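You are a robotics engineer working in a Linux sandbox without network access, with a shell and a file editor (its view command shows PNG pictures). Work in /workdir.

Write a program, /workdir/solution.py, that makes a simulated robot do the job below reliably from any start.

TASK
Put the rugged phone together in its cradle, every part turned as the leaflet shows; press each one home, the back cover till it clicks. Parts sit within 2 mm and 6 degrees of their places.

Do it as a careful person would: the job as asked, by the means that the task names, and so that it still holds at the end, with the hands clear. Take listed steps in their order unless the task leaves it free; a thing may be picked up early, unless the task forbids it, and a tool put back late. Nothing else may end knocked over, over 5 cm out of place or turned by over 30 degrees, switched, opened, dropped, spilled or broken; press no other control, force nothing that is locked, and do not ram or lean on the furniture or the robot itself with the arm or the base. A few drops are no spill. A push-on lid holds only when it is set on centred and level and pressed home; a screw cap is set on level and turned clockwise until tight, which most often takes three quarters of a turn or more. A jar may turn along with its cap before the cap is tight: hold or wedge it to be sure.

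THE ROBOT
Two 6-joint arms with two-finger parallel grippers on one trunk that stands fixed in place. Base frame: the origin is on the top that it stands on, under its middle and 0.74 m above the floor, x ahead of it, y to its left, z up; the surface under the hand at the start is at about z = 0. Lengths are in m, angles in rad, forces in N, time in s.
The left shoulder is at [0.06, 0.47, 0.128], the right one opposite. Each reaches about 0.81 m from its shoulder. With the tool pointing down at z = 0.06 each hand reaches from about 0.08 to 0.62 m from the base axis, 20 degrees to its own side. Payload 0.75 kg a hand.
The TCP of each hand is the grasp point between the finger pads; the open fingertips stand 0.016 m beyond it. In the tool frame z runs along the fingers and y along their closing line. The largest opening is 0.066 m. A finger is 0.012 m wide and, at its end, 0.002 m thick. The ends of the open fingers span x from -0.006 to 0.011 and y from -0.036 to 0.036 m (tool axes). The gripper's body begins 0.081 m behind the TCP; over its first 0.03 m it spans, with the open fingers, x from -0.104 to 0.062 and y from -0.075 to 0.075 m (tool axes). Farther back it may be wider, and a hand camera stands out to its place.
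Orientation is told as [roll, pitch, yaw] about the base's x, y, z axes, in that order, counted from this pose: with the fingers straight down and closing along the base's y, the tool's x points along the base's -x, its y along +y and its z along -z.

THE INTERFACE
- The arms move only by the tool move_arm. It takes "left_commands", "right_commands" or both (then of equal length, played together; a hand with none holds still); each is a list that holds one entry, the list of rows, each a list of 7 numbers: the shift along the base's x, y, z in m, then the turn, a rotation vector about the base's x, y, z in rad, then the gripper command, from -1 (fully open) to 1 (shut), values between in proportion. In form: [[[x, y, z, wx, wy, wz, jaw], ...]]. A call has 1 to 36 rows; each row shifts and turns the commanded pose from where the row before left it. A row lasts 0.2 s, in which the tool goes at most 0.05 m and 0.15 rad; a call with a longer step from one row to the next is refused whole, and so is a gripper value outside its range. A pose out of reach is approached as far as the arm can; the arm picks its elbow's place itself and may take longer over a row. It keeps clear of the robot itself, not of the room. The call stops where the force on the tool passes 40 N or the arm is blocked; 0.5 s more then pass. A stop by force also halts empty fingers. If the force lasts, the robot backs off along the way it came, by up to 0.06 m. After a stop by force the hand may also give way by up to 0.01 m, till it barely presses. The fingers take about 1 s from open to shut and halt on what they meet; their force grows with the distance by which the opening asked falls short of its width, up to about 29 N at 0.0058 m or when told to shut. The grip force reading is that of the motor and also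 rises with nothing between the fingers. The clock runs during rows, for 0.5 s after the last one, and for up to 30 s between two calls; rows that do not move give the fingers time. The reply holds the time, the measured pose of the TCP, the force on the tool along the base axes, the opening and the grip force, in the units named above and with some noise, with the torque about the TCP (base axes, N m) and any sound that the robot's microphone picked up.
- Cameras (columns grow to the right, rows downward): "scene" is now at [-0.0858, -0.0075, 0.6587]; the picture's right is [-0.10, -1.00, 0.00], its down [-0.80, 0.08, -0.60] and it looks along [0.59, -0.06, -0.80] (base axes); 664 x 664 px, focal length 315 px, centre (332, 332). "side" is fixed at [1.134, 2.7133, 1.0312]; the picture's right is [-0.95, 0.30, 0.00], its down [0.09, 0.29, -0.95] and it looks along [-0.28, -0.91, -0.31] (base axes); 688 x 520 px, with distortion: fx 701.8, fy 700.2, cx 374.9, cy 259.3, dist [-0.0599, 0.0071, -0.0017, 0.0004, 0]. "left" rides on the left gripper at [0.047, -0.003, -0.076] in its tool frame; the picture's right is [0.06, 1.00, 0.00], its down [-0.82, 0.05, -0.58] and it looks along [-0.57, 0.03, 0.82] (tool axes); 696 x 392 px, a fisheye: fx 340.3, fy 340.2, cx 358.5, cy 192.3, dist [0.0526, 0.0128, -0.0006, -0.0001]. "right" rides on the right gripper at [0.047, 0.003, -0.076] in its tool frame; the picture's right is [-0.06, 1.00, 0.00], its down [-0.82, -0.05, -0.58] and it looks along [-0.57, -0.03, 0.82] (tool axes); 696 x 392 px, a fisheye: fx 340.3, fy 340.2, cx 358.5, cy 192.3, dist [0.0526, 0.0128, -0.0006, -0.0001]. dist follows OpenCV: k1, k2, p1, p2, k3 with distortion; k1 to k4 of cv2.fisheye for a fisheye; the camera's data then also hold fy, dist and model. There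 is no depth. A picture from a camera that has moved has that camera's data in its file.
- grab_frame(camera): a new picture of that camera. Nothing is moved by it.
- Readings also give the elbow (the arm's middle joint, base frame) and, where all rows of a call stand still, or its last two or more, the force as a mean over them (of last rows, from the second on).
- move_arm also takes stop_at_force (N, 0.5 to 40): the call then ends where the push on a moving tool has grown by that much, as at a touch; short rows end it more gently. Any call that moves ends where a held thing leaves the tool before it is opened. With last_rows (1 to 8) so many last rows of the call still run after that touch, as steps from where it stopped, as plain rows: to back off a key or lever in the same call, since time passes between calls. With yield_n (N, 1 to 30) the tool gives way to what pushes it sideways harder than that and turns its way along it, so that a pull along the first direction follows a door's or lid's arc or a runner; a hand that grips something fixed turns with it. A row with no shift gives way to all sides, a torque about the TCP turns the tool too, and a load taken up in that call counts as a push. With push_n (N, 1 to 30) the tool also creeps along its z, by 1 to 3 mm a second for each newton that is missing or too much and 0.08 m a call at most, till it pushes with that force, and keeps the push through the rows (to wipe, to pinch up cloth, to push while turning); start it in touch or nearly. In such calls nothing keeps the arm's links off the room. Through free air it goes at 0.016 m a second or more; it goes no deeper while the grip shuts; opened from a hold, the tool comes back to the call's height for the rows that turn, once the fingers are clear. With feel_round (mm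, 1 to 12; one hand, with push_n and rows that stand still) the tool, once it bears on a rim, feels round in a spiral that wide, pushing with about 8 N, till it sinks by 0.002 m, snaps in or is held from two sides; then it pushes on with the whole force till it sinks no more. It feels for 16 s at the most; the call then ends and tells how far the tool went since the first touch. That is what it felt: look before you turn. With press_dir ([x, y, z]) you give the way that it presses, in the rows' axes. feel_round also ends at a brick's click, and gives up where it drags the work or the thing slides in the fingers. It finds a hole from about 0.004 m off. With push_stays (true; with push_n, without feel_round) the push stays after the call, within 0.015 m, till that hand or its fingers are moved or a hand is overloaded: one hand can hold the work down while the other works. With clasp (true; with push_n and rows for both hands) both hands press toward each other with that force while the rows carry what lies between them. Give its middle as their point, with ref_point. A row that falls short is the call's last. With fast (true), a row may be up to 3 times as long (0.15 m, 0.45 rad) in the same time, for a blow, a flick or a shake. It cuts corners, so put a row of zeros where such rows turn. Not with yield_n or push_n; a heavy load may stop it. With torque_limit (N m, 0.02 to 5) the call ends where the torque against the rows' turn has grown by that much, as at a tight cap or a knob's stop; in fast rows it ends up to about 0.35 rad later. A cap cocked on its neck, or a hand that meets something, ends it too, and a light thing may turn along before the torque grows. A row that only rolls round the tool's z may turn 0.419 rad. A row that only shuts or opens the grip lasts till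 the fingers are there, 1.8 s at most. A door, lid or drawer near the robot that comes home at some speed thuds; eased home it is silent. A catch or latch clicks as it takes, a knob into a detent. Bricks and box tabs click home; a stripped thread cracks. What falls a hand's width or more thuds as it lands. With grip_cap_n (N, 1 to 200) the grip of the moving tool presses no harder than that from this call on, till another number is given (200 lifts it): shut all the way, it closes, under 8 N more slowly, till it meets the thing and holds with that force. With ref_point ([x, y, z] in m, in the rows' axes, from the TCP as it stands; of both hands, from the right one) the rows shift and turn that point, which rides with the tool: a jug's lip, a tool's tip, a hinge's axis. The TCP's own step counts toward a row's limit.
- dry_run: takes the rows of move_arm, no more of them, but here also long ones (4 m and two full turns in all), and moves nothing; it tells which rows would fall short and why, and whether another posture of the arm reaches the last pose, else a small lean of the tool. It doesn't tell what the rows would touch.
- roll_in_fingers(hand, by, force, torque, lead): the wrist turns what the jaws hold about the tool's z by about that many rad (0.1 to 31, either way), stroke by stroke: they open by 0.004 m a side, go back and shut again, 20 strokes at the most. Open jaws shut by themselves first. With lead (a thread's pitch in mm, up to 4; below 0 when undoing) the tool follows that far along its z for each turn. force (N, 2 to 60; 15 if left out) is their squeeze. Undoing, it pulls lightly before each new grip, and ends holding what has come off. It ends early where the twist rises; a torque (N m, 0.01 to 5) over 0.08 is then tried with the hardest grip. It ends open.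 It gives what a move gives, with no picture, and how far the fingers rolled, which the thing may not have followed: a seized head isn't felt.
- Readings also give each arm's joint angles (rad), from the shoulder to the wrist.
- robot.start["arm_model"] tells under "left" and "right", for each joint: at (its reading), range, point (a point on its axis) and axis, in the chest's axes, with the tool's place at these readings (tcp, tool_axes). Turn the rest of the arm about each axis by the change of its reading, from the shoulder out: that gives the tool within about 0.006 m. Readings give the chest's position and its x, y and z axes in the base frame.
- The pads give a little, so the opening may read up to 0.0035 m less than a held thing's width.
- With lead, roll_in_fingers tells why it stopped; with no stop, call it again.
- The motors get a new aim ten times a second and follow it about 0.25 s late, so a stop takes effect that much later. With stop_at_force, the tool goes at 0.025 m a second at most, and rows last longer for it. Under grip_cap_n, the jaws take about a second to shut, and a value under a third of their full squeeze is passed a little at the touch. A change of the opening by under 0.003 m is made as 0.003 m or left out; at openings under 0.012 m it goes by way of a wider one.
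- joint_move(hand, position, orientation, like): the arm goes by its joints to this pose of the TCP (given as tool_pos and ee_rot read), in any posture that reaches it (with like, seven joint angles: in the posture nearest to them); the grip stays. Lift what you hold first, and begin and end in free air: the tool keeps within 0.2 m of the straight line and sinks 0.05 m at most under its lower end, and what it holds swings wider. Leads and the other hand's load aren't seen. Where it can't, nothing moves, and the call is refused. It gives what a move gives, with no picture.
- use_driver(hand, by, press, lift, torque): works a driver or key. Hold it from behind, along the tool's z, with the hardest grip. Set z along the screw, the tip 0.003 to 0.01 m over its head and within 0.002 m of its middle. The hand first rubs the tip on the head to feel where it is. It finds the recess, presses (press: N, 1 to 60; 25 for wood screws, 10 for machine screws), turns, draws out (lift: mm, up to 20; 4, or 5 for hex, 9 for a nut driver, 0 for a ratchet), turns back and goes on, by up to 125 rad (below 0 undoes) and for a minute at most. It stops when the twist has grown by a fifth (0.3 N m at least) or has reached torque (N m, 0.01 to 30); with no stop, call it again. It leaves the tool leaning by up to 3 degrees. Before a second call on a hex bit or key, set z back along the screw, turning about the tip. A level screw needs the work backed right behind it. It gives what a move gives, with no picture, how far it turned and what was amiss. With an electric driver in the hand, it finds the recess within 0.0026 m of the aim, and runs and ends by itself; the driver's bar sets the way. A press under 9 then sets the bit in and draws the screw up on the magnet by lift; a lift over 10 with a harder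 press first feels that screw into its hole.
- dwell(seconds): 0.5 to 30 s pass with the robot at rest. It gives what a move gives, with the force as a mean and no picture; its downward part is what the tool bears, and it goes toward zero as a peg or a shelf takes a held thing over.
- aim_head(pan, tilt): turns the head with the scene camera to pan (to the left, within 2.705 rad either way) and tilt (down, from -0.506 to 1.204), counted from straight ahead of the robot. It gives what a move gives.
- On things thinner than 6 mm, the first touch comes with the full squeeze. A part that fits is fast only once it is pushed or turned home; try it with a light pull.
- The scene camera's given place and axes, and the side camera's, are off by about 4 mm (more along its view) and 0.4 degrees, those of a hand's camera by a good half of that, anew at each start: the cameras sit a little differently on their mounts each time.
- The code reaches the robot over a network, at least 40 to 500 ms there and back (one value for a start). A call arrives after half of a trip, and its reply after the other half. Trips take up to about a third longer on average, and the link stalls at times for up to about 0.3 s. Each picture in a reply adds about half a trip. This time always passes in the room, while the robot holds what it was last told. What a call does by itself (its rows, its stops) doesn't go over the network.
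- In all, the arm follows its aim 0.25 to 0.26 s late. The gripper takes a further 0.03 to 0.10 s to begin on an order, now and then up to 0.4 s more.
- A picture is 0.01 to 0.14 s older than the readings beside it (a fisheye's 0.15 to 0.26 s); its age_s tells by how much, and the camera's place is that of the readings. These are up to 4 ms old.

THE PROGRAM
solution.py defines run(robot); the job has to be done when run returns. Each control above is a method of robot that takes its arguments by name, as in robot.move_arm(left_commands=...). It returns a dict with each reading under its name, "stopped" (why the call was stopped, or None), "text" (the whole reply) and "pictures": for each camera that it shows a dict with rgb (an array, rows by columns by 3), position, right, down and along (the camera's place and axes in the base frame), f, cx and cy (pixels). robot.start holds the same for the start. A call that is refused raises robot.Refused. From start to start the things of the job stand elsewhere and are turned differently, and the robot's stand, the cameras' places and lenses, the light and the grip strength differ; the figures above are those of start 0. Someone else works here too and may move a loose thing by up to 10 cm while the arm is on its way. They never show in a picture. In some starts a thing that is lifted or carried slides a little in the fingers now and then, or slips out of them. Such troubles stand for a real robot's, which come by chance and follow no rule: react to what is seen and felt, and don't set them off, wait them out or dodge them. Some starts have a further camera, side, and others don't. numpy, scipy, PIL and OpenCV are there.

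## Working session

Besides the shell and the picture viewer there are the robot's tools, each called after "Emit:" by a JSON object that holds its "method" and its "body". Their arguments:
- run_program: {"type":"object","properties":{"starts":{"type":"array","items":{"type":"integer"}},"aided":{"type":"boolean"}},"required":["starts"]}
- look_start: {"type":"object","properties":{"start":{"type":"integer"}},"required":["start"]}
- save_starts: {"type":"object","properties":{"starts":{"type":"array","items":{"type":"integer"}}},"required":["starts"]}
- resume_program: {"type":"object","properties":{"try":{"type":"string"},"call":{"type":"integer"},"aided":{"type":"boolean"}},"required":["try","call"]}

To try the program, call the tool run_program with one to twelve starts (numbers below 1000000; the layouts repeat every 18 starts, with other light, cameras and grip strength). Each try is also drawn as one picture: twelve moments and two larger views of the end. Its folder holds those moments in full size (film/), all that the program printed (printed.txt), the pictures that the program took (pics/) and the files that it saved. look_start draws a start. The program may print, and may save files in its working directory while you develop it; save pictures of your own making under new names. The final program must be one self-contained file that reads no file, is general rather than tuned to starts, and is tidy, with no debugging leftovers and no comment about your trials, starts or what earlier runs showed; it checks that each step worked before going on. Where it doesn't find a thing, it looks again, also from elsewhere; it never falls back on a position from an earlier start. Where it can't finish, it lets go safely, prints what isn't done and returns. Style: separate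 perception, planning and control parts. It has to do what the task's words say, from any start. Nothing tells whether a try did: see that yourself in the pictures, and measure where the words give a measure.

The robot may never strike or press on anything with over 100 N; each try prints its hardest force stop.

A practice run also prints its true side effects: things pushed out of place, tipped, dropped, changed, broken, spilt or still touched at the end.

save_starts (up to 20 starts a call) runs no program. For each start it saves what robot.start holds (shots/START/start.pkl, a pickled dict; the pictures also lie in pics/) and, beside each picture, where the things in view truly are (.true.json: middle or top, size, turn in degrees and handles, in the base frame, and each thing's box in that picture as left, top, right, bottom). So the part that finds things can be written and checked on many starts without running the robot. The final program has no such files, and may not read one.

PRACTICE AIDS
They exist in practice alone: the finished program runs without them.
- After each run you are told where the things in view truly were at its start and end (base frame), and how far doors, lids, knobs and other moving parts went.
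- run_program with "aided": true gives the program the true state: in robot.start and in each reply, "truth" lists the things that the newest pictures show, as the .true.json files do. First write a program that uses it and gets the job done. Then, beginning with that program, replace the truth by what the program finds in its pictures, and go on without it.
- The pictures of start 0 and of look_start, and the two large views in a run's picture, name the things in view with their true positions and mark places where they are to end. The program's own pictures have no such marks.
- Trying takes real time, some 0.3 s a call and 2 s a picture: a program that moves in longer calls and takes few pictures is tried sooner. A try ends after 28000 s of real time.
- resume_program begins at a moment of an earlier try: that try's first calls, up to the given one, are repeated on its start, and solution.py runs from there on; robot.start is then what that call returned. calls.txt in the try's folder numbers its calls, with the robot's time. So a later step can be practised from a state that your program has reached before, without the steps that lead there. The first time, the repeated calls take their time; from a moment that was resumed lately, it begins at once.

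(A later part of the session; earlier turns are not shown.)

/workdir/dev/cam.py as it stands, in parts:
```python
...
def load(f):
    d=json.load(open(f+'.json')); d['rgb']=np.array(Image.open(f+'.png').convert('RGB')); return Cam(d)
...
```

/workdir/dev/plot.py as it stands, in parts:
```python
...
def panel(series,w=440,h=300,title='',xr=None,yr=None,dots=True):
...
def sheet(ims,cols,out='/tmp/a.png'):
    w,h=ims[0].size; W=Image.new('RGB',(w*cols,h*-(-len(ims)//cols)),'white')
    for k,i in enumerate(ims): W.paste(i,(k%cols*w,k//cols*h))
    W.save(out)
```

```bash
cd /workdir; cat runs/017_start0/printed.txt | head -20; sed -n 18,190p runs/017_start0/notes.txt | grep -v ' look ' | sed 's/  */ /g; s/\[ /[/g' | cut -c1-170
```

```text
52 pick main board left [0. 0. -1.] [0. -1. 0.]
53 moved [-0.6 0.46 3.38 0.47 -0.12 0.08]
54 first 0.69 331.3 0.9 [-165.35 120.22 16.71] 7.98
59 glide [0.92 -0.84 -0.99 0.14 -0.22 -0. ]
60 second 662.6 0.9 [-165.37 120.25 16.51] 7.91
64 glide [-1.01 -0.58 -0.35 -0.14 0.08 -0.15]
65 grip 27.9 29.0 [-1.01 0.25 0.35 -0.03 0.1 -0.15]
67 hold 275.3 0.77 [-0.31 0.04 1.31] [0.08 0.04 0.07 -0.15 0.57 -0.32]
67 CHECKPOINT
70 hold 275.3 0.77 [-0.39 0.04 1.48] [-0.08 0. 0.16 -0.01 -0.24 -0.04]
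70 phone 70.1 0.96 [-0.03 -0. 0.06 -0. 0.01 -0.01] [0.09 0.06 0.15 0.08 0.07 0.06]
73 glide [0.9 0.59 -2.25 -0.07 -0.18 -0.03]
75 turn [1.22 0.83 -22.85 0.19 -0.31 -0.12]
77 hold 275.3 0.82 [-0.46 0.06 1.6 ] [-0.07 0.01 0.12 0.05 -0.27 0.08]
77 phone 62.3 0.98 [-0.1 -0.05 0.06 -0. -0.01 0.01] [0.1 0.07 0.15 0.08 0.07 0.06]
84 glide [0.27 0.35 -2.17 -0.53 0.65 0.09]
85 sink [0.39 0.46 -1.97 -0.53 0.65 0.09] 0.0 [0.2, 0.3, 0.9] 
86 sink [0.29 -0.13 -1.17 -0.53 0.65 0.09] 0.6 [-0.4, 0.1, 1.5] 
87 sink [0.29 -0.13 -1.07 -0.53 0.65 0.09] 3.0 [-0.7, 1.7, 3.9] 
88 sink [0.25 -0.14 -0.96 -0.59 0.76 0.09] 4.1 [-1.8, 2.2, 5.0] 
89 relaxed [0.26 -0.21 -1.06 -0.48 0.76 0.09] 2.4
90 released 34.7 [-1.44 0.22 -1.04 -0.48 1.11 0.09] 
91 risen [2.15 1.44 -8.41 0.05 -0.03 0.1 ]
93 phone 103.8 0.97 [-0.66 0.13 0.03 0. 0.01 0.01] [0.07 0.06 0.13 0.08 0.07 0.06]
93 seated 331.3 0.81 [0.1 -0.1 -0.23 0.35 1. 0.02] (array([0., 0., 0., 0.]), 'tilt', 0)
100 glide [0.19 -0.11 0.09 -0.23 0.54 0.19] 0.0
101 lean 5 [-0.04 -0.19 -1.1 -0.23 0.65 0.19] 7.47 [0.27, 0.09, 8.57] 
102 lean 10 [-0.05 -0.26 -0.91 -0.46 0.65 0.31] 11.36 [0.28, -0.14, 12.46] 
103 lean 15 [0.03 -0.21 -0.81 -0.63 0.64 0.32] 15.26 [1.36, -1.3, 16.36] 
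104 lean 20 [0.28 -0. -0.81 -0.64 0.76 0.09] 17.59 [2.08, -1.85, 18.69] 
105 lean 25 [0.48 -0.01 -0.81 -0.64 0.76 0.09] 22.3 [2.01, -1.95, 23.4] 
106 lean 30 [0.58 0.1 -0.71 -0.64 0.76 0.09] 28.1 [3.73, -5.44, 29.2] 
107 lean 5 [0.55 0.19 -1.32 -0.58 0.53 0.08] 5.13 [-0.07, 0.75, 6.23] 
108 lean 0 [0.6 0.72 -1.72 -0.46 0.42 0.08] 2.11 [0.04, 0.64, 3.21] 
111 phone 98.5 0.97 [-0.46 -0.52 -0.12 -0.01 -0.01 0.04] [0.07 0.07 0.13 0.08 0.07 0.06]
111 seated 331.3 0.95 [-0.54 -0.41 0.23 -0.41 1.87 -0.24] (array([-1., -1., 0., 0.]), 'tilt', 0)
111 CHECKPOINT
111 pick storage module left [0. 0. -1.] [0. -1. 0.]
112 moved [1.02 -0.24 -1.7 -0.17 -0.17 0.21]
113 first 0.72 54.6 0.91 [-225.44 139.96 16.94] 80.48
119 glide [-0.12 -0.73 -1.28 -0.29 0.27 -0.43]
120 second 109.2 0.83 [-225.57 140.02 16.9 ] 79.91
125 glide [-0.05 0.04 0.1 -0.28 0.28 -0.96]
126 grip 15.0 16.0 [-0.46 0.61 0.51 -0.04 0.37 -1.07]
128 hold 37.3 0.72 [-0.57 -0.06 1.62] [-0.01 -0.06 0.13 0.03 0.78 -0.08]
128 CHECKPOINT
131 hold 37.3 0.9 [-0.55 0.03 1.52] [0.02 0.09 -0.1 0.07 0.12 -0.11]
131 phone 97.13 0.86 [-0.74 -0.58 0.17 0.02 -0. -0.03] [0.1 0.09 0.16 0.08 0.08 0.07]
137 glide [-0.26 0.34 -3.01 -0.04 0.94 0.17]
138 sink [-0.24 0.65 -2.31 -0.04 0.94 0.18] 0.1 [0.9, -1.6, 1.3] 
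139 sink [-0.47 0.46 -2. -0.04 1.06 0.18] 0.0 [0.0, -0.4, 1.2] 
140 sink [-0.34 0.36 -1.2 -0.03 0.95 0.18] 1.8 [-0.2, 1.3, 3.0] 
141 sink [-0.57 0.16 -1.1 -0.04 1.06 0.18] 1.9 [0.7, 0.2, 3.1] 
142 sink [-0.81 -0.04 -0.99 -0.1 1.17 0.19] 3.5 [-0.6, 0.6, 4.7] 
143 relaxed [-0.81 -0.04 -0.89 -0.1 1.17 0.19] 3.5
144 released 21.8 [-0.02 0.43 -0.8 0.2 0.95 0.18] 
145 risen [2.73 0.7 -12.86 0.26 0.25 0.29]
147 phone 191.53 0.85 [-0.37 -0.48 0.08 0.03 0.02 0. ] [0.06 0.09 0.14 0.07 0.07 0.07]
147 seated 54.6 0.89 [-0.14 0.39 0.32 0.62 0.63 0.82] (array([-0.5, -1. , 1.3, 0. ]), 'tilt', 0)
152 glide [0.12 -0.27 -0.24 -0.15 0.26 -0.14] 0.0
153 lean 5 [0.85 0.02 -1.54 -0.15 0.15 -0.14] 4.74 [0.26, -0.54, 6.54] 
154 lean 10 [1.13 0.16 -1.24 -0.03 0.21 -0.25] 10.4 [1.19, -1.96, 12.2] 
155 lean 15 [1.56 0.13 -0.73 0.2 0.16 -0.25] 12.62 [0.65, -1.99, 14.42] 
156 lean 20 [1.21 -0.03 -0.03 -0.03 0.27 -0.19] 15.2 [1.83, -4.01, 17.0] ['heard: snap']
157 lean 25 [1.28 -0.02 0.07 -0.03 0.38 -0.18] 19.23 [2.65, -5.74, 21.03] 
158 lean 30 [1.28 -0.02 0.17 -0.03 0.38 -0.18] 25.27 [3.18, -6.98, 27.07] 
159 lean 5 [1.29 0.01 -0.33 0.08 0.39 -0.24] 3.88 [-0.09, -1.12, 5.68] 
160 lean 0 [1.15 -0. -0.44 0.09 0.16 -0.25] 0.43 [-0.99, 1.36, 2.23] 
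163 phone 193.83 0.89 [-0.92 -0.67 0.19 0.02 -0.01 0.02] [0.06 0.08 0.14 0.08 0.07 0.07]
163 seated 54.6 0.93 [-0.14 0.02 0.24 0.68 0.4 0.12] (array([-0.5, -1. , 0.3, 0. ]), 'tilt', 0)
163 CHECKPOINT
163 pick card reader left [0. 0. -1.] [0. -1. 0.]
164 moved [1.34 -0.28 -1.71 -0.23 -0.25 0.14]
165 first 0.83 39.7 0.94 [-45.57 120.15 16.99] 11.87
171 glide [0.8 0.07 0.44 -0.1 0.08 -0.04]
172 second 79.4 0.93 [-45.63 120.16 16.94] 12.08
176 glide [-0.34 0.26 -0.39 -0.12 0.19 0.25]
177 grip 18.0 19.0 [-0.34 -0.59 0.11 -0.29 0.15 0.25]
179 hold 19.55 0.98 [0.57 -0. 2.07] [0.06 -0. 0.18 0.02 0.99 -0.03]
179 CHECKPOINT
182 hold 19.55 0.79 [0.49 -0. 1.94] [-0.08 -0. -0.13 -0.03 -0.53 0.06]
182 phone 146.13 0.87 [-0.86 -0.55 0.12 0.01 0. -0.03] [0.07 0.06 0.13 0.08 0.07 0.05]
192 glide [0.27 0.55 -3.22 -0.83 0.91 -0.04]
195 hold 19.55 0.86 [0.48 -0. 1.84] [-0.01 -0. -0.1 -0.02 -0.46 0.03]
195 phone 143.33 0.87 [-0.69 -0.87 0.15 0.01 -0.01 -0. ] [0.07 0.06 0.13 0.08 0.07 0.05]
201 glide [-0.69 -0.53 -2.37 -0.72 0.78 -0.02]
204 hold 19.55 0.9 [0.53 -0. 1.79] [0.05 -0. -0.05 -0.01 -0.17 0.02]
204 phone 143.63 0.89 [-0.81 -0.47 0.1 0.01 0.01 0.04] [0.06 0.06 0.13 0.08 0.07 0.05]
211 glide [0.13 -0.5 -2.37 -0.48 0.45 0.09]
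214 hold 19.55 0.78 [0.5 -0. 1.76] [-0.04 -0. -0.03 0.02 0.14 -0.04]
214 phone 145.43 0.85 [-0.63 -0.43 0.08 0.01 -0. -0.01] [0.07 0.06 0.13 0.08 0.07 0.05]
221 glide [-0.02 -0.18 -3.01 -0.18 0.64 0.06]
222 sink [-0.1 0.13 -2.71 -0.18 0.64 0.06] 0.3 [0.2, -0.9, 1.1] 
223 sink [-0.24 0.04 -2.2 -0.18 0.76 0.06] 0.8 [0.8, -0.2, 1.6] 
224 sink [-0.76 -0.49 -1.7 -0.29 0.81 0.06] 1.0 [0.4, -1.0, 1.8] 
225 sink [-0.17 -0.28 -0.6 -0.29 0.81 0.07] 3.3 [0.3, -0.1, 4.1] ['heard: snap']
226 sink [-0.17 -0.28 -0.5 -0.29 0.81 0.07] 5.4 [0.5, -0.8, 6.2] 
227 sink [-0.2 -0.28 -0.49 -0.29 0.93 0.07] 7.5 [0.3, -0.4, 8.3] 
228 relaxed [-0.2 -0.28 -0.49 -0.29 0.93 0.07] 4.4
229 released 24.8 [0.35 0.8 0.1 -0.01 0.77 -0.16] 
230 risen [2.6 1.04 -11.65 0.23 0.13 -0.04]
232 phone 201.03 0.85 [-0.28 -0.18 -0.07 -0.02 0.01 0.07] [0.05 0.06 0.12 0.08 0.07 0.05]
232 seated 39.7 0.88 [0.02 0.05 0.31 -0.2 -0.37 0.12] (array([-0.5, -0. , 0.3, 0. ]), 'tilt', 0)
238 glide [0.51 0.6 0.6 -0.1 0.13 0.05] 0.0
239 lean 5 [0.35 0.46 -0.19 -0.28 0.24 -0.06] 8.67 [1.06, -1.34, 9.77] 
240 lean 10 [1.12 0.94 -0.1 -0.27 0.01 0.06] 10.25 [0.46, -0.96, 11.35] 
241 lean 15 [1.14 1.12 0. -0.39 0.24 -0.05] 15.06 [1.36, -1.65, 16.16] 
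242 lean 20 [1.22 1.2 0.12 -0.17 0.36 -0.17] 18.05 [3.13, -3.4, 19.15] 
243 lean 25 [1.24 1.14 -0.09 -0.34 0.24 -0.05] 22.81 [2.75, -4.26, 23.91] 
244 lean 30 [1.21 1.18 0.01 -0.23 0.36 -0.17] 27.61 [3.99, -5.41, 28.71] 
245 lean 5 [1.15 1.11 -0.3 -0.04 -0.04 -0.06] 6.88 [0.22, 0.43, 7.98] 
246 lean 0 [1.05 1.11 -0.4 -0.04 -0.04 -0.06] 4.3 [0.21, 0.47, 5.4] 
249 phone 201.03 0.85 [-0.84 -0.62 0.06 0. -0.02 -0.02] [0.05 0.06 0.13 0.08 0.07 0.05]
249 seated 39.7 0.9 [-0.08 -0.08 -0.06 0.18 -0.05 -0.17] (array([-0.5, -1. , 0.3, 0. ]), 'tilt', 0)
249 CHECKPOINT
249 pick shield can left [0. 0. -1.] [0. 1. 0.]
250 moved [-0.13 -1.14 -0.96 0.13 -0.24 0.1 ]
251 first 0.92 47.25 0.92 [-95.46 144.86 16.93] 169.97
256 glide [0.38 0.49 -0.28 -0.22 0.06 -0.08]
257 second 94.5 0.86 [-95.69 144.91 16.83] 169.8
261 glide [0.25 0.57 0.03 -0.28 0.07 -0.23]
262 grip 19.0 20.0 [0.63 1.4 2.42 0.16 -0.16 -0.23]
264 hold 22.95 0.91 [-1.32 -0. -0.28] [0.16 -0. 0.15 0.03 0.98 -0.05]
264 CHECKPOINT
267 hold 22.95 1.0 [-1.3 -0. -0.28] [0.02 -0. 0. -0.01 0.11 0.03]
267 phone 128.13 0.83 [-0.92 -0.52 0.13 0. -0. 0.1 ] [0.06 0.07 0.15 0.08 0.07 0.05]
273 glide [-1.36 -0.55 -2.26 -0.24 0.33 0.28]
276 hold 22.95 1.0 [-1.29 -0. -0.25] [0.01 -0. 0.02 -0.02 0.25 0.04]
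276 phone 136.03 0.86 [-1.11 -0.55 0.19 0.01 -0.01 0.06] [0.06 0.07 0.15 0.08 0.07 0.05]
280 glide [0.3 0.31 -2.9 0.25 0.02 0.04]
281 sink [0.4 0.41 -2.21 0.26 0.02 0.04] -1.5 [-0.4, 0.6, 0.2] 
282 sink [0.3 0.42 -2. 0.26 0.02 0.05] -0.9 [-0.6, -0.2, 0.8] 
283 sink [0.2 0.32 -1.8 0.26 0.02 0.05] 2.9 [-1.4, 2.8, 4.6] 
284 sink [0.2 0.32 -1.7 0.26 0.02 0.05] 3.5 [-1.1, 1.6, 5.2] 
285 relaxed [0.2 0.22 -1.8 0.26 0.02 0.05] 2.5
286 released 25.8 [1.7 0.06 -1.82 0.5 -0.32 -0.14] 
287 risen [1. -0.45 -11.84 0.66 -0.49 -0.31]
289 phone 160.53 0.86 [-0.65 -0.45 0.13 0.01 -0. 0.1 ] [0.05 0.07 0.14 0.08 0.07 0.05]
289 seated 47.25 0.97 [-0.49 -0.17 1.25 -0.38 0.85 0.67] (array([-0.5 , -1. , 1.3 , -179.01]), 'tilt', 0)
296 glide [-0.68 0.64 0.3 -0.52 0.57 -0.34] 0.0
297 lean 5 [-0.72 0.73 -0.9 -0.58 0.69 -0.33] 7.4 [1.59, -2.12, 9.5] 
298 lean 10 [0.18 1.13 -0.7 -0.58 0.69 -0.33] 9.57 [1.6, -2.22, 11.67] 
299 lean 15 [-0.48 1.01 0.11 -0.7 0.86 -0.26] 11.51 [2.31, -2.29, 13.61] ['heard: snap']
300 lean 20 [-0.38 1.01 0.11 -0.7 0.86 -0.2 ] 14.8 [3.6, -4.37, 16.9] 
301 lean 25 [-0.38 1.01 0.21 -0.7 0.86 -0.2 ] 18.63 [5.25, -7.08, 20.73] 
```

View /workdir/runs/017_start0/film.png

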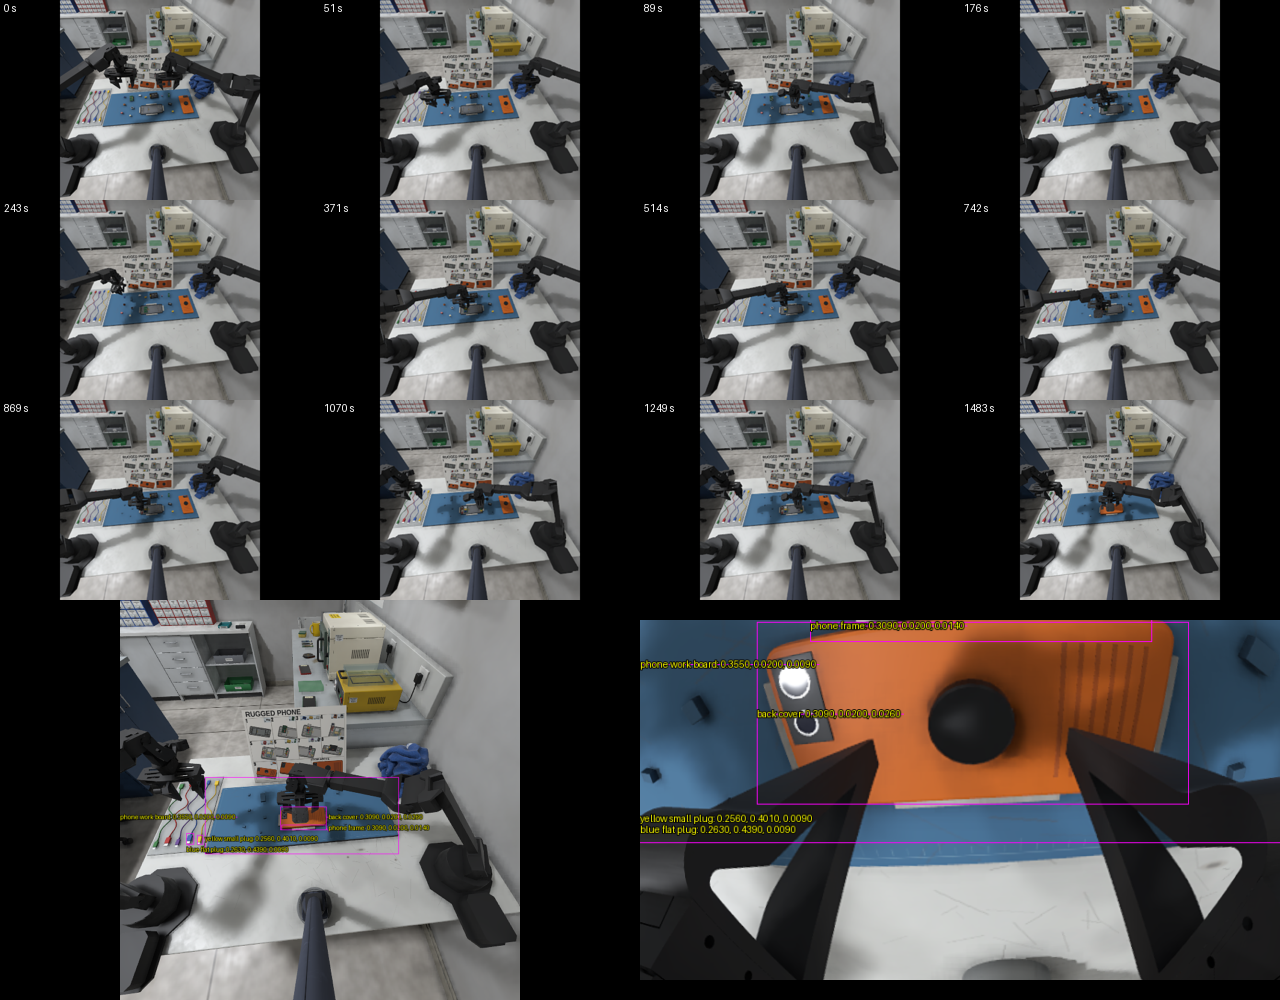

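```bash
cd /workdir; sed -n '191,$p' runs/017_start0/notes.txt | grep -v ' look \|moved\|first\|CHECK\|risen\|relaxed\| turn' | sed 's/  */ /g; s/\[ /[/g' | python3 -c "
import sys,re
for l in sys.stdin:
    l=l.strip(); w=l.split()
    if w[1]=='lean':
        if w[2] in('5','30') or 'heard' in l: print(w[0],'lean',w[2],*w[3:6],w[9],'SNAP' if 'heard' in l else '', l[l.index('heard'):] if 'heard' in l else '')
    elif w[1]=='sink': print(w[0],'sink',*w[2:5],w[8],l[l.index('heard'):] if 'heard' in l else '')
    elif w[1]=='phone': pass
    elif w[1]=='hold': print(*w[:7])
    else: print(l[:125])
"
```

```text
302 lean 30 [-0.4 1.06 0.22 23.08  
303 lean 5 [1.26 2.27 -0.41 2.59  
307 seated 47.25 0.83 [-0.1 -0.23 -0.04 -0.49 -0.38 0.44] (array([-1.5 , -1. , 0.3 , -179.01]), 'tilt', 0)
307 pick wide camera left [0. 0. -1.] [0. 1. 0.]
314 glide [-0.69 -0.75 -1.23 0.4 -0.05 0.7 ]
315 second 138.8 0.97 [-214.93 59.9 16.91] 78.13
319 glide [-0.08 0.02 -0.45 0.46 -0.09 0.73]
320 grip 12.9 13.9 [-0.3 -0.09 -0.15 0.41 -0.02 0.73]
322 hold 45.2 0.94 [0.08 0.03 5.04]
325 hold 45.2 0.93 [0.02 -0.04 5.17]
332 glide [0.12 0.17 -2.21 -0.47 0.64 -0.03]
333 sink [0.21 0.25 -1.01 0.0 
334 sink [0.21 0.25 -0.91 -0.3 
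335 sink [-0.26 -0.07 -0.59 3.4 
336 sink [-0.36 -0.17 -0.49 4.2 
337 sink [-0.26 -0.47 -0.69 6.9 
339 released 20.1 [1.13 -0.36 0.12 -0.06 0.53 0.03]
342 seated 61.6 0.95 [0.08 0.09 0.41 -1.19 0.49 -0.36] (array([-1. , 0. , 1. , -90.01]), 'tilt', 0)
347 glide [0.87 -0.62 -0.02 0.07 -0.06 -0.24] 0.0
348 lean 5 [1.27 -0.12 -0.92 6.88  
350 lean 15 [1.36 0.39 0.28 14.0 SNAP heard: snap']
353 lean 30 [1.45 0.46 0.51 25.68  
354 lean 5 [1.91 0.79 0.07 4.15  
358 seated 70.1 0.97 [-0.17 0.03 -0.14 -0.63 1.02 -0.49] (array([-1. , -1. , 0. , -90.01]), 'tilt', 0)
358 pick main camera left [0. 0. -1.] [0. -1. 0.]
365 glide [0.18 0.47 -0.21 0.15 0.04 -0.4 ]
366 second 175.5 0.96 [-150.17 20.11 16.91] 14.91
369 glide [0.14 0.88 -0.44 0.23 0.07 -0.09]
370 grip 16.0 17.0 [0.34 0.98 -0.24 0.23 0.07 -0.09]
372 hold 56.5 0.85 [-0.73 -0.01 4.79]
375 hold 56.5 0.71 [-0.69 -0.05 4.69]
381 glide [-0.9 -0.87 -2.83 -1.09 0.8 0.07]
384 hold 56.5 0.68 [-0.66 -0.03 4.69]
390 glide [-0.86 -0.67 -3.16 -0.16 0.33 -0.48]
393 hold 56.5 0.72 [-0.72 -0.02 4.69]
398 glide [0.51 0.59 -2.88 -0.2 0.25 0.05]
401 hold 56.5 0.62 [-0.7 -0.04 4.69]
406 glide [0.61 -0.14 -2.43 -0.28 0.27 0.59]
409 hold 56.5 0.67 [-0.69 -0.02 4.63]
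415 glide [0.2 0.43 -3.29 -0.59 0.26 0.01]
416 sink [0.29 0.29 -2.78 0.0 
417 sink [0.11 0.09 -1.68 2.0 
418 sink [0.08 0.1 -1.68 3.5 
419 sink [-0.02 -0.1 -1.58 4.3 
420 sink [-0.24 -0.29 -1.47 5.4 
422 released 22.8 [0.49 0.2 -0.58 -0.58 0.32 0.02]
425 seated 87.4 0.82 [-0.1 0.24 0.93 -0.12 1.13 0.11] (array([0., 0., 1., 0.]), 'tilt', 0)
430 glide [1.1 0.57 0.31 0.05 -0.36 -0.12] 0.0
431 lean 5 [1.2 0.58 -1.39 4.51  
433 lean 15 [1.65 0.88 -0.18 12.47 SNAP heard: snap']
436 lean 30 [1.85 1.18 0.12 25.86  
437 lean 5 [1.81 1.22 -0.39 6.08  
441 seated 83.3 0.89 [-0.21 -0.01 0.3 0.68 0.27 0.04] (array([-1., -1., 0., 0.]), 'tilt', 0)
441 pick earpiece left [0. 0. -1.] [0. 1. 0.]
448 glide [-0.36 0.49 -0.54 0.36 -0.37 0.19]
449 second 107.45 1.0 [-225.09 -14.97 16.85] 74.88
453 glide [-0.07 -0.37 0.26 0.38 -0.36 0.19]
454 grip 10.9 12.0 [-0.02 -0.48 0.87 0.3 -0.22 0.2 ]
456 hold 28.25 0.99 [-0.08 0.04 3.98]
459 hold 28.25 0.81 [-0.11 0.19 4.13]
464 glide [0.12 -0.15 -3. -0.59 0.47 0.95]
465 sink [-0.26 -0.04 -2.52 0.9 
466 sink [0.46 0.71 -1. 2.4 
467 sink [0.28 0.62 -0.8 3.3 
468 sink [0.38 0.35 0.41 ] 
469 sink [0.38 0.25 0.41 ] 
470 sink [0.18 0.11 0.5 5.7 
471 sink [0.05 -0.08 0.5 6.8 
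473 released 17.7 [-0.97 0.6 1.09 -0.58 0.07 1.13]
476 seated 49.05 0.96 [-0.22 0.16 -0.07 0.03 0.09 -0.94] (array([-1., -1., 0., -1.]), 'tilt', 0)
483 glide [0.07 -0.18 0.32 0.08 -0.08 -1.07] 0.0
484 lean 5 [1.36 0.14 0.53 7.5  
489 lean 30 [1.57 0.66 1.04 25.74  
490 lean 5 [1.49 0.61 0.52 5.91  
494 seated 58.4 0.95 [-0.44 -0.1 0.25 0.1 -0.32 0.2 ] (array([-1., -1., 0., 0.]), 'tilt', 0)
494 pick front camera left [0. 0. -1.] [0. -1. 0.]
503 glide [0.79 0.31 0.64 0.12 0.04 -0.33]
504 second 67.75 0.99 [-160.24 -45.08 16.95] 20.34
509 glide [-0.33 -0.09 -0.07 -0.02 0.3 -0.36]
510 grip 9.9 11.0 [-0.27 -0.1 0.94 -0.12 0.38 -0.35]
512 hold 20.55 0.95 [-0.2 0.05 3.76]
515 hold 20.55 1.0 [-0.19 0.06 3.67]
520 glide [0.4 -0.26 -2.68 -0.45 0.12 0.16]
521 sink [0.18 -0.36 -2.47 -0.4 
522 sink [0.2 0.18 -1.67 1.3 
523 sink [0. 0.08 -0.97 2.2 
524 sink [-0.2 0.04 -0.88 3.4 
525 sink [-0.22 0.05 -0.87 5.0 
527 released 17.0 [0.67 1.23 -0.68 -0.22 -0.09 0.05]
530 seated 28.1 1.0 [-0.02 0.38 0.25 0.47 0.24 0.43] (array([0., -1., 1., 1.]), 'tilt', 0)
536 glide [0.37 -0.17 0.47 -0.12 0.13 -0.37] 0.0
537 lean 5 [0.61 -0.34 -1.01 6.97  
540 lean 20 [1.63 -0.23 0.19 16.63 SNAP heard: snap']
542 lean 30 [1.78 -0.25 0.4 22.98  
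543 lean 5 [1.14 -0.26 -0.01 6.7  
547 seated 34.05 1.0 [-0.08 0.11 0.01 0.08 -0.4 0.63] (array([-1., -1., 0., 0.]), 'tilt', 0)
549 pick earphone socket right [0. 0. -1.] [0. -1. 0.]
557 glide [0.5 0.53 -1.29 -0.08 -0.09 -0.11]
558 second 159.0 0.99 [159.52 -40.49 17.02] 13.83
563 glide [0.71 0.26 0.85 -0. -0.07 -0.87]
564 grip 12.9 14.0 [0.2 -0.16 1.34 -0.07 -0.03 -0.87]
566 hold 55.2 0.99 [-0.03 -0.07 3.41]
569 hold 55.2 0.98 [-0.09 -0.06 3.49]
576 glide [1.32 -0.71 -3.08 0.26 -0.37 0.04]
579 hold 55.2 0.98 [-0.12 -0.05 3.59]
584 glide [0.36 0.17 -2.34 0.01 -0.13 -0.08]
585 sink [0.58 0.06 -2.03 -0.3 
586 sink [0.57 0.07 -0.64 0.2 
587 sink [0.3 -0.25 0.06 0.5 
588 sink [0.4 -0.25 0.96 4.4 
589 sink [0.39 -0.35 1.06 4.9 
590 sink [0.49 -0.35 1.06 6.5 
591 sink [0.51 -0.44 1.07 8.0 
593 released 19.0 [2.47 -0.35 0.89 -0.17 -0.6 -0.22]
596 seated 79.5 0.99 [-0.27 -0.14 -0.28 -0.35 -0.01 0.11] (array([-0.5, -1. , 0. , 0. ]), 'tilt', 0)
602 glide [0.22 0.22 0.53 -0.22 0.25 0.44] 0.0
603 lean 5 [-0.65 1.28 0.32 4.14  
608 lean 30 [-1.31 1.49 0.92 ]  
609 lean 5 [-1.33 1.31 0.42 5.1  
613 seated 79.5 0.99 [0.13 -0.29 -0.05 -0.42 0.62 0.09] (array([0.5, -1. , 0. , 0. ]), 'tilt', 0)
613 pick charging board right [0. 0. -1.] [1. -0. 0.]
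620 glide [-0.56 0.28 0.35 0.03 -0.21 0.13]
621 second 173.8 0.83 [154.6 124.89 16.55] -9.71
626 glide [-0.85 0.84 1.17 -0.01 -0.1 0.35]
627 grip 40.8 42.0 [-0.99 1.42 2.06 0.23 -0.01 0.47]
629 hold 65.5 0.95 [-1.85 -0.09 -0.28]
632 hold 65.65 0.84 [-1.89 -0.26 -0.45]
638 glide [-0.43 0.7 -2.55 0.09 -0.89 0.12]
642 hold 65.65 0.75 [-1.84 -0.36 -0.5
648 glide [0.71 -0.03 -3. 0.08 0.03 -0.31]
651 hold 64.65 0.86 [-1.85 -0.38 -0.6
658 glide [-0.27 0.34 -2.71 0.12 -0.44 -0.34]
659 sink [-0.13 0.34 -2.58 0.5 
660 sink [0.07 0.14 -2.58 4.9 
661 sink [0.2 -0.05 -2.57 4.4 
663 released 47.9 [0.47 0.13 -2.78 0.13 -0.55 -0.4 ]
666 seated 86.9 0.7 [-0.01 -0.33 1.68 1.28 1.06 -0.92] (array([0.5, 0. , 1. , 0. ]), 'tilt', 0)
673 glide [0.49 -0.47 0.26 -0.49 -0.26 0.18] 0.0
674 lean 5 [0.67 -0.52 -1.43 8.84  
676 lean 15 [0.69 -0.11 -0.51 14.52 SNAP heard: snap']
679 lean 30 [0.76 -0.05 -0.29 28.55  
680 lean 5 [0.55 -0.1 -0.62 ]  
684 seated 86.9 0.71 [0.39 -0.33 1.67 2. 2.91 -0.91] (array([0.5, -1. , 0. , 0. ]), 'tilt', 0)
684 pick coin motor right [0. 0. -1.] [1. -0. 0.]
691 glide [-0.24 0.06 -0.51 -0.51 -0.34 0.06]
692 second 89.6 1.0 [95. 119.73 17.09] -9.0
697 glide [-0.2 0.71 -0.32 -0.4 -0.36 0.16]
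698 grip 11.6 13.0 [0.23 0.68 1.09 -0.52 -0.46 0.15]
700 hold 31.4 1.0 [0.24 0.03 3.62]
703 hold 30.4 0.97 [0.34 0.06 3.66]
707 glide [-0.19 0.49 -2.6 0.24 0.9 -0.2 ]
710 hold 31.4 0.99 [0.4 0.07 3.66]
716 glide [-0.58 0.06 -1.2 -0.01 0.82 -0.21]
719 hold 29.4 0.97 [0.43 0.08 3.64]
724 glide [-0.42 -0.37 -3.29 0.09 0.4 0.1 ]
725 sink [-0.82 -0.14 -2.09 0.6 
726 sink [-0.61 0.02 -1.59 -0.1 
727 sink [-0.63 -0.04 -0.49 -0.8 
728 sink [-0.43 -0.07 0.01 2.4 
729 sink [-0.42 -0.07 -0.09 5.3 
730 sink [-0.32 -0.07 -0.09 6.3 
732 released 18.4 [0.63 0.62 0.75 0.34 0.13 0.19]
735 seated 44.8 0.95 [0.05 0.1 0.03 -0.27 0. -0. ] (array([-0.5, -0. , 0. , 8. ]), 'tilt', 0)
742 glide [-0.04 0.33 0.08 -0.41 -0.38 -0.02] 0.0
743 lean 5 [-1.28 0.75 0.44 5.13  
748 lean 30 [-1.91 1.58 1.15 26.4  
749 lean 5 [-1.84 1.3 0.64 6.4  
753 seated 44.8 0.95 [0.63 -0.4 -0.22 0.6 0.51 0. ] (array([0.5, -1. , 0. , 8. ]), 'tilt', 0)
753 pick loudspeaker right [0. 0. -1.] [1. -0. 0.]
760 glide [-0.3 -0.34 -0.82 -0.02 0.07 0.57]
761 second 215.3 0.91 [149.93 29.84 16.84] 70.19
765 glide [0.06 -0.17 0.08 -0.01 0.05 0.64]
766 grip 28.9 29.9 [-0.18 0.98 1. 0.18 0.11 0.76]
768 hold 81.65 0.97 [0.56 -0. 3.8
771 hold 81.65 0.94 [0.59 -0. 3.77]
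777 glide [1.52 -0.62 -2.02 -0.1 -0.85 -0.05]
780 hold 81.65 0.91 [0.55 -0. 3.8
785 glide [-0.36 0.61 -2.99 0.07 -0.28 0.08]
788 hold 81.65 0.92 [0.54 -0. 3.82]
794 glide [-0.52 -0.56 -2.32 -0.33 -0.5 -0.4 ]
797 hold 81.65 0.93 [0.53 0.01 3.83]
803 glide [0.2 -0.16 -2.01 -0.41 -0.98 -0.03]
804 sink [0.27 -0.36 -1.72 0.0 
805 sink [-0.17 -0.33 -1.43 0.5 
806 sink [-0.36 -0.32 0.18 1.3 
807 sink [-0.36 -0.32 0.18 4.0 
808 sink [-0.36 -0.32 0.18 3.6 
810 released 35.0 [-2.08 0.38 0.24 -0.31 -0.68 -0.04]
813 seated 98.45 0.94 [0.78 0.04 0.48 -0.02 -0.86 -0.19] (array([0.5, -1. , 0. , 0. ]), 'tilt', 0)
820 glide [0.05 -0.15 0.37 -0.18 -0.26 -0. ] 0.0
821 lean 5 [-0.8 0.55 0.35 5.29  
826 lean 30 [-0.77 1.23 0.76 ]  
827 lean 5 [-0.74 1.08 0.34 5.37  
831 seated 98.45 0.84 [0.76 -0.3 0.48 0.07 0.15 0.02] (array([0.5, -1. , 0. , 0. ]), 'tilt', 0)
831 pick battery right [-0.22 0. -0.97] [0.97 -0. -0.22]
838 glide [-0.16 -0.16 -0.42 -0.08 -0.18 -0.24]
839 second 405.2 0.82 [25. 130.31 17.06] 4.98
843 glide [-0.25 -0.34 -0.33 -0.18 -0.18 -0.11]
844 grip 55.1 55.0 [-0.61 0.11 0.97 0.02 -0.03 -0.11]
846 hold 186.2 0.8 [0.49 0.04 2.99]
850 hold 185.2 0.77 [0.46 0.18 2.78]
855 glide [-0.77 0.11 -2.74 -0.14 0.85 0.25]
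859 hold 186.2 0.77 [0.67 -0.09 2.69]
864 glide [0.19 0.6 -3.26 -0.25 -0.8 -0.92]
868 hold 186.2 0.74 [0.61 -0.09 2.68]
873 glide [-0.01 0.19 -3.15 0.33 -0.25 -0.46]
874 sink [-0.33 -0.02 -1.66 0.7 
875 sink [-0.47 -0.13 -1.47 1.3 
876 sink [-0.34 -0.22 -1.26 2.8 
877 sink [-0.34 -0.22 -1.26 4.5 
878 sink [-0.24 -0.32 -1.16 5.8 
880 released 60.2 [-0.04 0.08 -1.06 0.33 -0.25 -0.47]
883 seated 204.2 0.84 [0.24 0.07 0.92 1.57 -0.2 0.22] (array([-1., -1., 0., 0.]), 'tilt', 0)
889 glide [-0.14 -0.02 0.11 -0.21 -0.02 0.48] 0.0
890 lean 5 [-0.55 0.34 -0.68 5.14  
895 lean 30 [-1. 1.05 -0.4 27.38  
896 lean 5 [-1.12 0.86 -1. 5.43  
900 seated 205.4 0.82 [0.87 -0.36 1.06 1.03 -0.38 -0.08] (array([0., -1., 0., 0.]), 'tilt', 0)
900 pick back cover right [0. 0. -1.] [0. 1. 0.]
907 glide [-0.02 0.23 -0.33 0.27 0.23 0.22]
908 second 275.0 0.92 [277.9 22.05 9.98] -88.86
912 glide [0.17 0.39 0.1 0.53 0.31 0.21]
913 grip 32.6 171.5 [0.86 -0.68 0.52 0.21 0.05 0.2 ]
915 hold 107.75 0.91 [0.67 -0.09 11.6
921 hold 107.75 0.82 [0.68 -0.06 11.62]
924 glide [-0.3 -0.22 -2.04 0.04 0.33 -0.09]
925 sink [-0.24 -0.23 -1.94 0.6 
926 sink [-0.22 -0.23 -1.94 ] 
927 sink [-0.02 -0.32 -1.84 1.1 
929 released 65.6 [-0.33 -0.43 -1.64 0.04 0.27 0.02]
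932 seated 134.6 0.94 [0.03 0.35 1.33 0.19 0.16 -0.05] (array([-0., -1., 2., 0.]), 'tilt', 0)
957 glide [0.94 -0.3 -0.56 -0.78 -1.73 -0.42] 0.0
958 lean 5 [0.93 -0.35 -2.37 3.71  
962 lean 25 [0.09 0.34 -1.18 19.28 SNAP heard: snap']
963 lean 30 [-0.14 0.43 -1.09 22.02  
964 lean 5 [-0.35 0.36 -1.48 1.16  
968 seated 135.9 0.95 [-0.17 0.45 0.22 0.25 0.17 0.05] (array([-0., -1., 1., 0.]), 'tilt', 0)
```

```bash
cd /workdir
mkdir -p keep; cp -r src keep/src017
python3 - <<'EOF'
import pickle
L=pickle.load(open('runs/017_start0/log.pkl','rb'))
for n,(a,k,r) in enumerate(L,1):
    if r.get('heard'): print(n,repr(r['heard']),r['left_force'],r['right_force'])
for t in L[-1][2]['truth']: print(t)
for n in (93,111,883,900):
    print(n,[t for t in L[n-1][2]['truth'] if t['name'] in('phone main board','rugged battery')])
import json
for t in json.load(open('shots/0/pics/000_scene.true.json'))['things']: print(t['name'],t.get('size'),t.get('foot_top_z'),{k:v for k,v in t.items() if k not in('name','size','foot_top_z','centre','yaw','tilt','box','pixel_box')})
EOF
cd dev; cat > an18.py <<'EOF'
import pickle,sys
from plot import *
T=pickle.load(open(sys.argv[1]+'/traces.pkl','rb')); ims=[]
for n,h,c,t in T[:int(sys.argv[2]) if len(sys.argv)>2 else 40]:
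    ims.append(panel([(t[:,2],t[:,0]),(t[:,2],t[:,1])],230,170,title='%d %s %.2f %.2f'%(n,h[0],*c),xr=(-22,2),yr=(-4,3)))
sheet(ims,8); E=np.array([t[-1] for *_,t in T]); print(E.mean(0).round(2),E.std(0).round(2),abs(E).max(0),np.mean([len(t[3]) for t in T]))
EOF
python3 an18.py ../runs/017_start0 56
```

```text
156 'snap' [1.5, -3.9, 16.9] [-0.7, 0.2, 0.6]
225 'snap' [0.3, -0.1, 4.1] [-0.2, -0.2, 0.2]
299 'snap' [1.8, -2.6, 13.5] [-1.3, 0.6, -0.1]
350 'snap' [1.8, -3.1, 14.4] [0.1, -0.6, -0.8]
433 'snap' [0.2, -1.9, 13.5] [-0.3, 0.1, 0.6]
540 'snap' [2.2, -4.2, 18.8] [0.7, -0.1, -0.7]
676 'snap' [-0.3, -1.1, -0.1] [1.9, 4.3, 15.2]
962 'snap' [0.5, -0.3, 0.5] [1.6, 3.2, 27.3]
{'name': 'phone main board', 'centre': [0.309, 0.065, 0.017], 'size': [0.029, 0.056, 0.005], 'yaw': -90.0, 'tilt': 0, 'foot_top_z': [0.014, 0.019]}
{'name': 'earpiece', 'centre': [0.283, 0.092, 0.018], 'size': [0.012, 0.015, 0.008], 'yaw': -90.0, 'tilt': 0, 'foot_top_z': [0.014, 0.022]}
{'name': 'earphone socket', 'centre': [0.286, -0.053, 0.018], 'size': [0.014, 0.012, 0.008], 'yaw': -90.0, 'tilt': 0, 'foot_top_z': [0.014, 0.022]}
{'name': 'loudspeaker', 'centre': [0.325, -0.035, 0.018], 'size': [0.018, 0.03, 0.008], 'yaw': -90.0, 'tilt': 0, 'foot_top_z': [0.014, 0.023]}
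{'name': 'coin motor', 'centre': [0.293, -0.034, 0.018], 'size': [0.013, 0.013, 0.008], 'yaw': -85.0, 'tilt': 0, 'foot_top_z': [0.014, 0.022]}
{'name': 'rugged battery', 'centre': [0.309, 0.012, 0.018], 'size': [0.068, 0.056, 0.008], 'yaw': -90.0, 'tilt': 0, 'foot_top_z': [0.014, 0.023]}
{'name': 'shield can', 'centre': [0.326, 0.066, 0.021], 'size': [0.02, 0.017, 0.005], 'yaw': -89.0, 'tilt': 0, 'foot_top_z': [0.018, 0.023]}
{'name': 'card reader', 'centre': [0.307, 0.066, 0.021], 'size': [0.019, 0.013, 0.005], 'yaw': -90.0, 'tilt': 0, 'foot_top_z': [0.018, 0.023]}
{'name': 'storage module', 'centre': [0.29, 0.066, 0.021], 'size': [0.016, 0.012, 0.005], 'yaw': -90.0, 'tilt': 0, 'foot_top_z': [0.018, 0.023]}
{'name': 'main camera', 'centre': [0.334, 0.092, 0.019], 'size': [0.017, 0.017, 0.01], 'yaw': -90.0, 'tilt': 0, 'foot_top_z': [0.014, 0.024]}
{'name': 'wide camera', 'centre': [0.315, 0.092, 0.019], 'size': [0.014, 0.014, 0.01], 'yaw': -90.0, 'tilt': 0, 'foot_top_z': [0.014, 0.024]}
{'name': 'front camera', 'centre': [0.299, 0.092, 0.018], 'size': [0.011, 0.011, 0.008], 'yaw': -90.0, 'tilt': 0, 'foot_top_z': [0.014, 0.022]}
{'name': 'charging board', 'centre': [0.319, -0.054, 0.018], 'size': [0.014, 0.042, 0.007], 'yaw': -90.0, 'tilt': 0, 'foot_top_z': [0.014, 0.022]}
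{'name': 'back cover', 'centre': [0.309, 0.02, 0.026], 'size': [0.172, 0.082, 0.02], 'yaw': -90.0, 'tilt': 0, 'foot_top_z': [0.016, 0.036]}
{'name': 'phone frame', 'centre': [0.309, 0.02, 0.014], 'size': [0.172, 0.082, 0.008], 'yaw': -90.0, 'tilt': 0, 'foot_top_z': [0.01, 0.018]}
{'name': 'phone work board', 'centre': [0.355, 0.02, 0.009], 'size': [0.7, 0.3, 0.017], 'yaw': -90.0, 'tilt': 0, 'foot_top_z': [0.0, 0.017]}
93 [{'name': 'phone main board', 'centre': [0.31, 0.065, 0.017], 'size': [0.029, 0.056, 0.005], 'yaw': -90.0, 'tilt': 0, 'foot_top_z': [0.014, 0.019]}, {'name': 'rugged battery', 'centre': [0.44, -0.005, 0.021], 'size': [0.068, 0.056, 0.008], 'yaw': -85.0, 'tilt': 0, 'foot_top_z': [0.017, 0.026]}]
111 [{'name': 'phone main board', 'centre': [0.309, 0.066, 0.017], 'size': [0.029, 0.056, 0.005], 'yaw': -90.0, 'tilt': 0, 'foot_top_z': [0.014, 0.019]}, {'name': 'rugged battery', 'centre': [0.44, -0.005, 0.021], 'size': [0.068, 0.056, 0.008], 'yaw': -85.0, 'tilt': 0, 'foot_top_z': [0.017, 0.026]}]
883 [{'name': 'phone main board', 'centre': [0.309, 0.065, 0.017], 'size': [0.029, 0.056, 0.005], 'yaw': -90.0, 'tilt': 0, 'foot_top_z': [0.014, 0.019]}, {'name': 'rugged battery', 'centre': [0.309, 0.013, 0.018], 'size': [0.068, 0.056, 0.008], 'yaw': -90.0, 'tilt': 0, 'foot_top_z': [0.014, 0.023]}]
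900 [{'name': 'phone main board', 'centre': [0.309, 0.065, 0.017], 'size': [0.029, 0.056, 0.005], 'yaw': -90.0, 'tilt': 0, 'foot_top_z': [0.014, 0.019]}, {'name': 'rugged battery', 'centre': [0.309, 0.012, 0.018], 'size': [0.068, 0.056, 0.008], 'yaw': -90.0, 'tilt': 0, 'foot_top_z': [0.014, 0.023]}]
phone main board [0.029, 0.056, 0.005] [0.017, 0.022] {}
earpiece [0.012, 0.015, 0.008] [0.017, 0.025] {}
earphone socket [0.014, 0.012, 0.008] [0.017, 0.025] {}
loudspeaker [0.018, 0.03, 0.008] [0.017, 0.026] {}
coin motor [0.013, 0.013, 0.008] [0.017, 0.025] {}
rugged battery [0.068, 0.056, 0.008] [0.017, 0.026] {}
shield can [0.02, 0.017, 0.005] [0.017, 0.022] {}
card reader [0.019, 0.013, 0.005] [0.017, 0.022] {}
storage module [0.016, 0.012, 0.005] [0.017, 0.022] {}
main camera [0.017, 0.017, 0.01] [0.017, 0.027] {}
wide camera [0.014, 0.014, 0.01] [0.017, 0.027] {}
front camera [0.011, 0.011, 0.008] [0.017, 0.025] {}
charging board [0.014, 0.042, 0.007] [0.017, 0.024] {}
back cover [0.172, 0.082, 0.02] [0.01, 0.03] {}
phone frame [0.172, 0.082, 0.008] [0.01, 0.018] {}
phone work board [0.7, 0.3, 0.017] [0.0, 0.017] {}
[ 0.03 -0.02  0.24 -0.    0.   -0.  ] [0.62 0.35 0.46 0.01 0.01 0.01] [1.57162573 1.00450896 1.80661939 0.01904202 0.03025019 0.01873817] 7.557377049180328
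```

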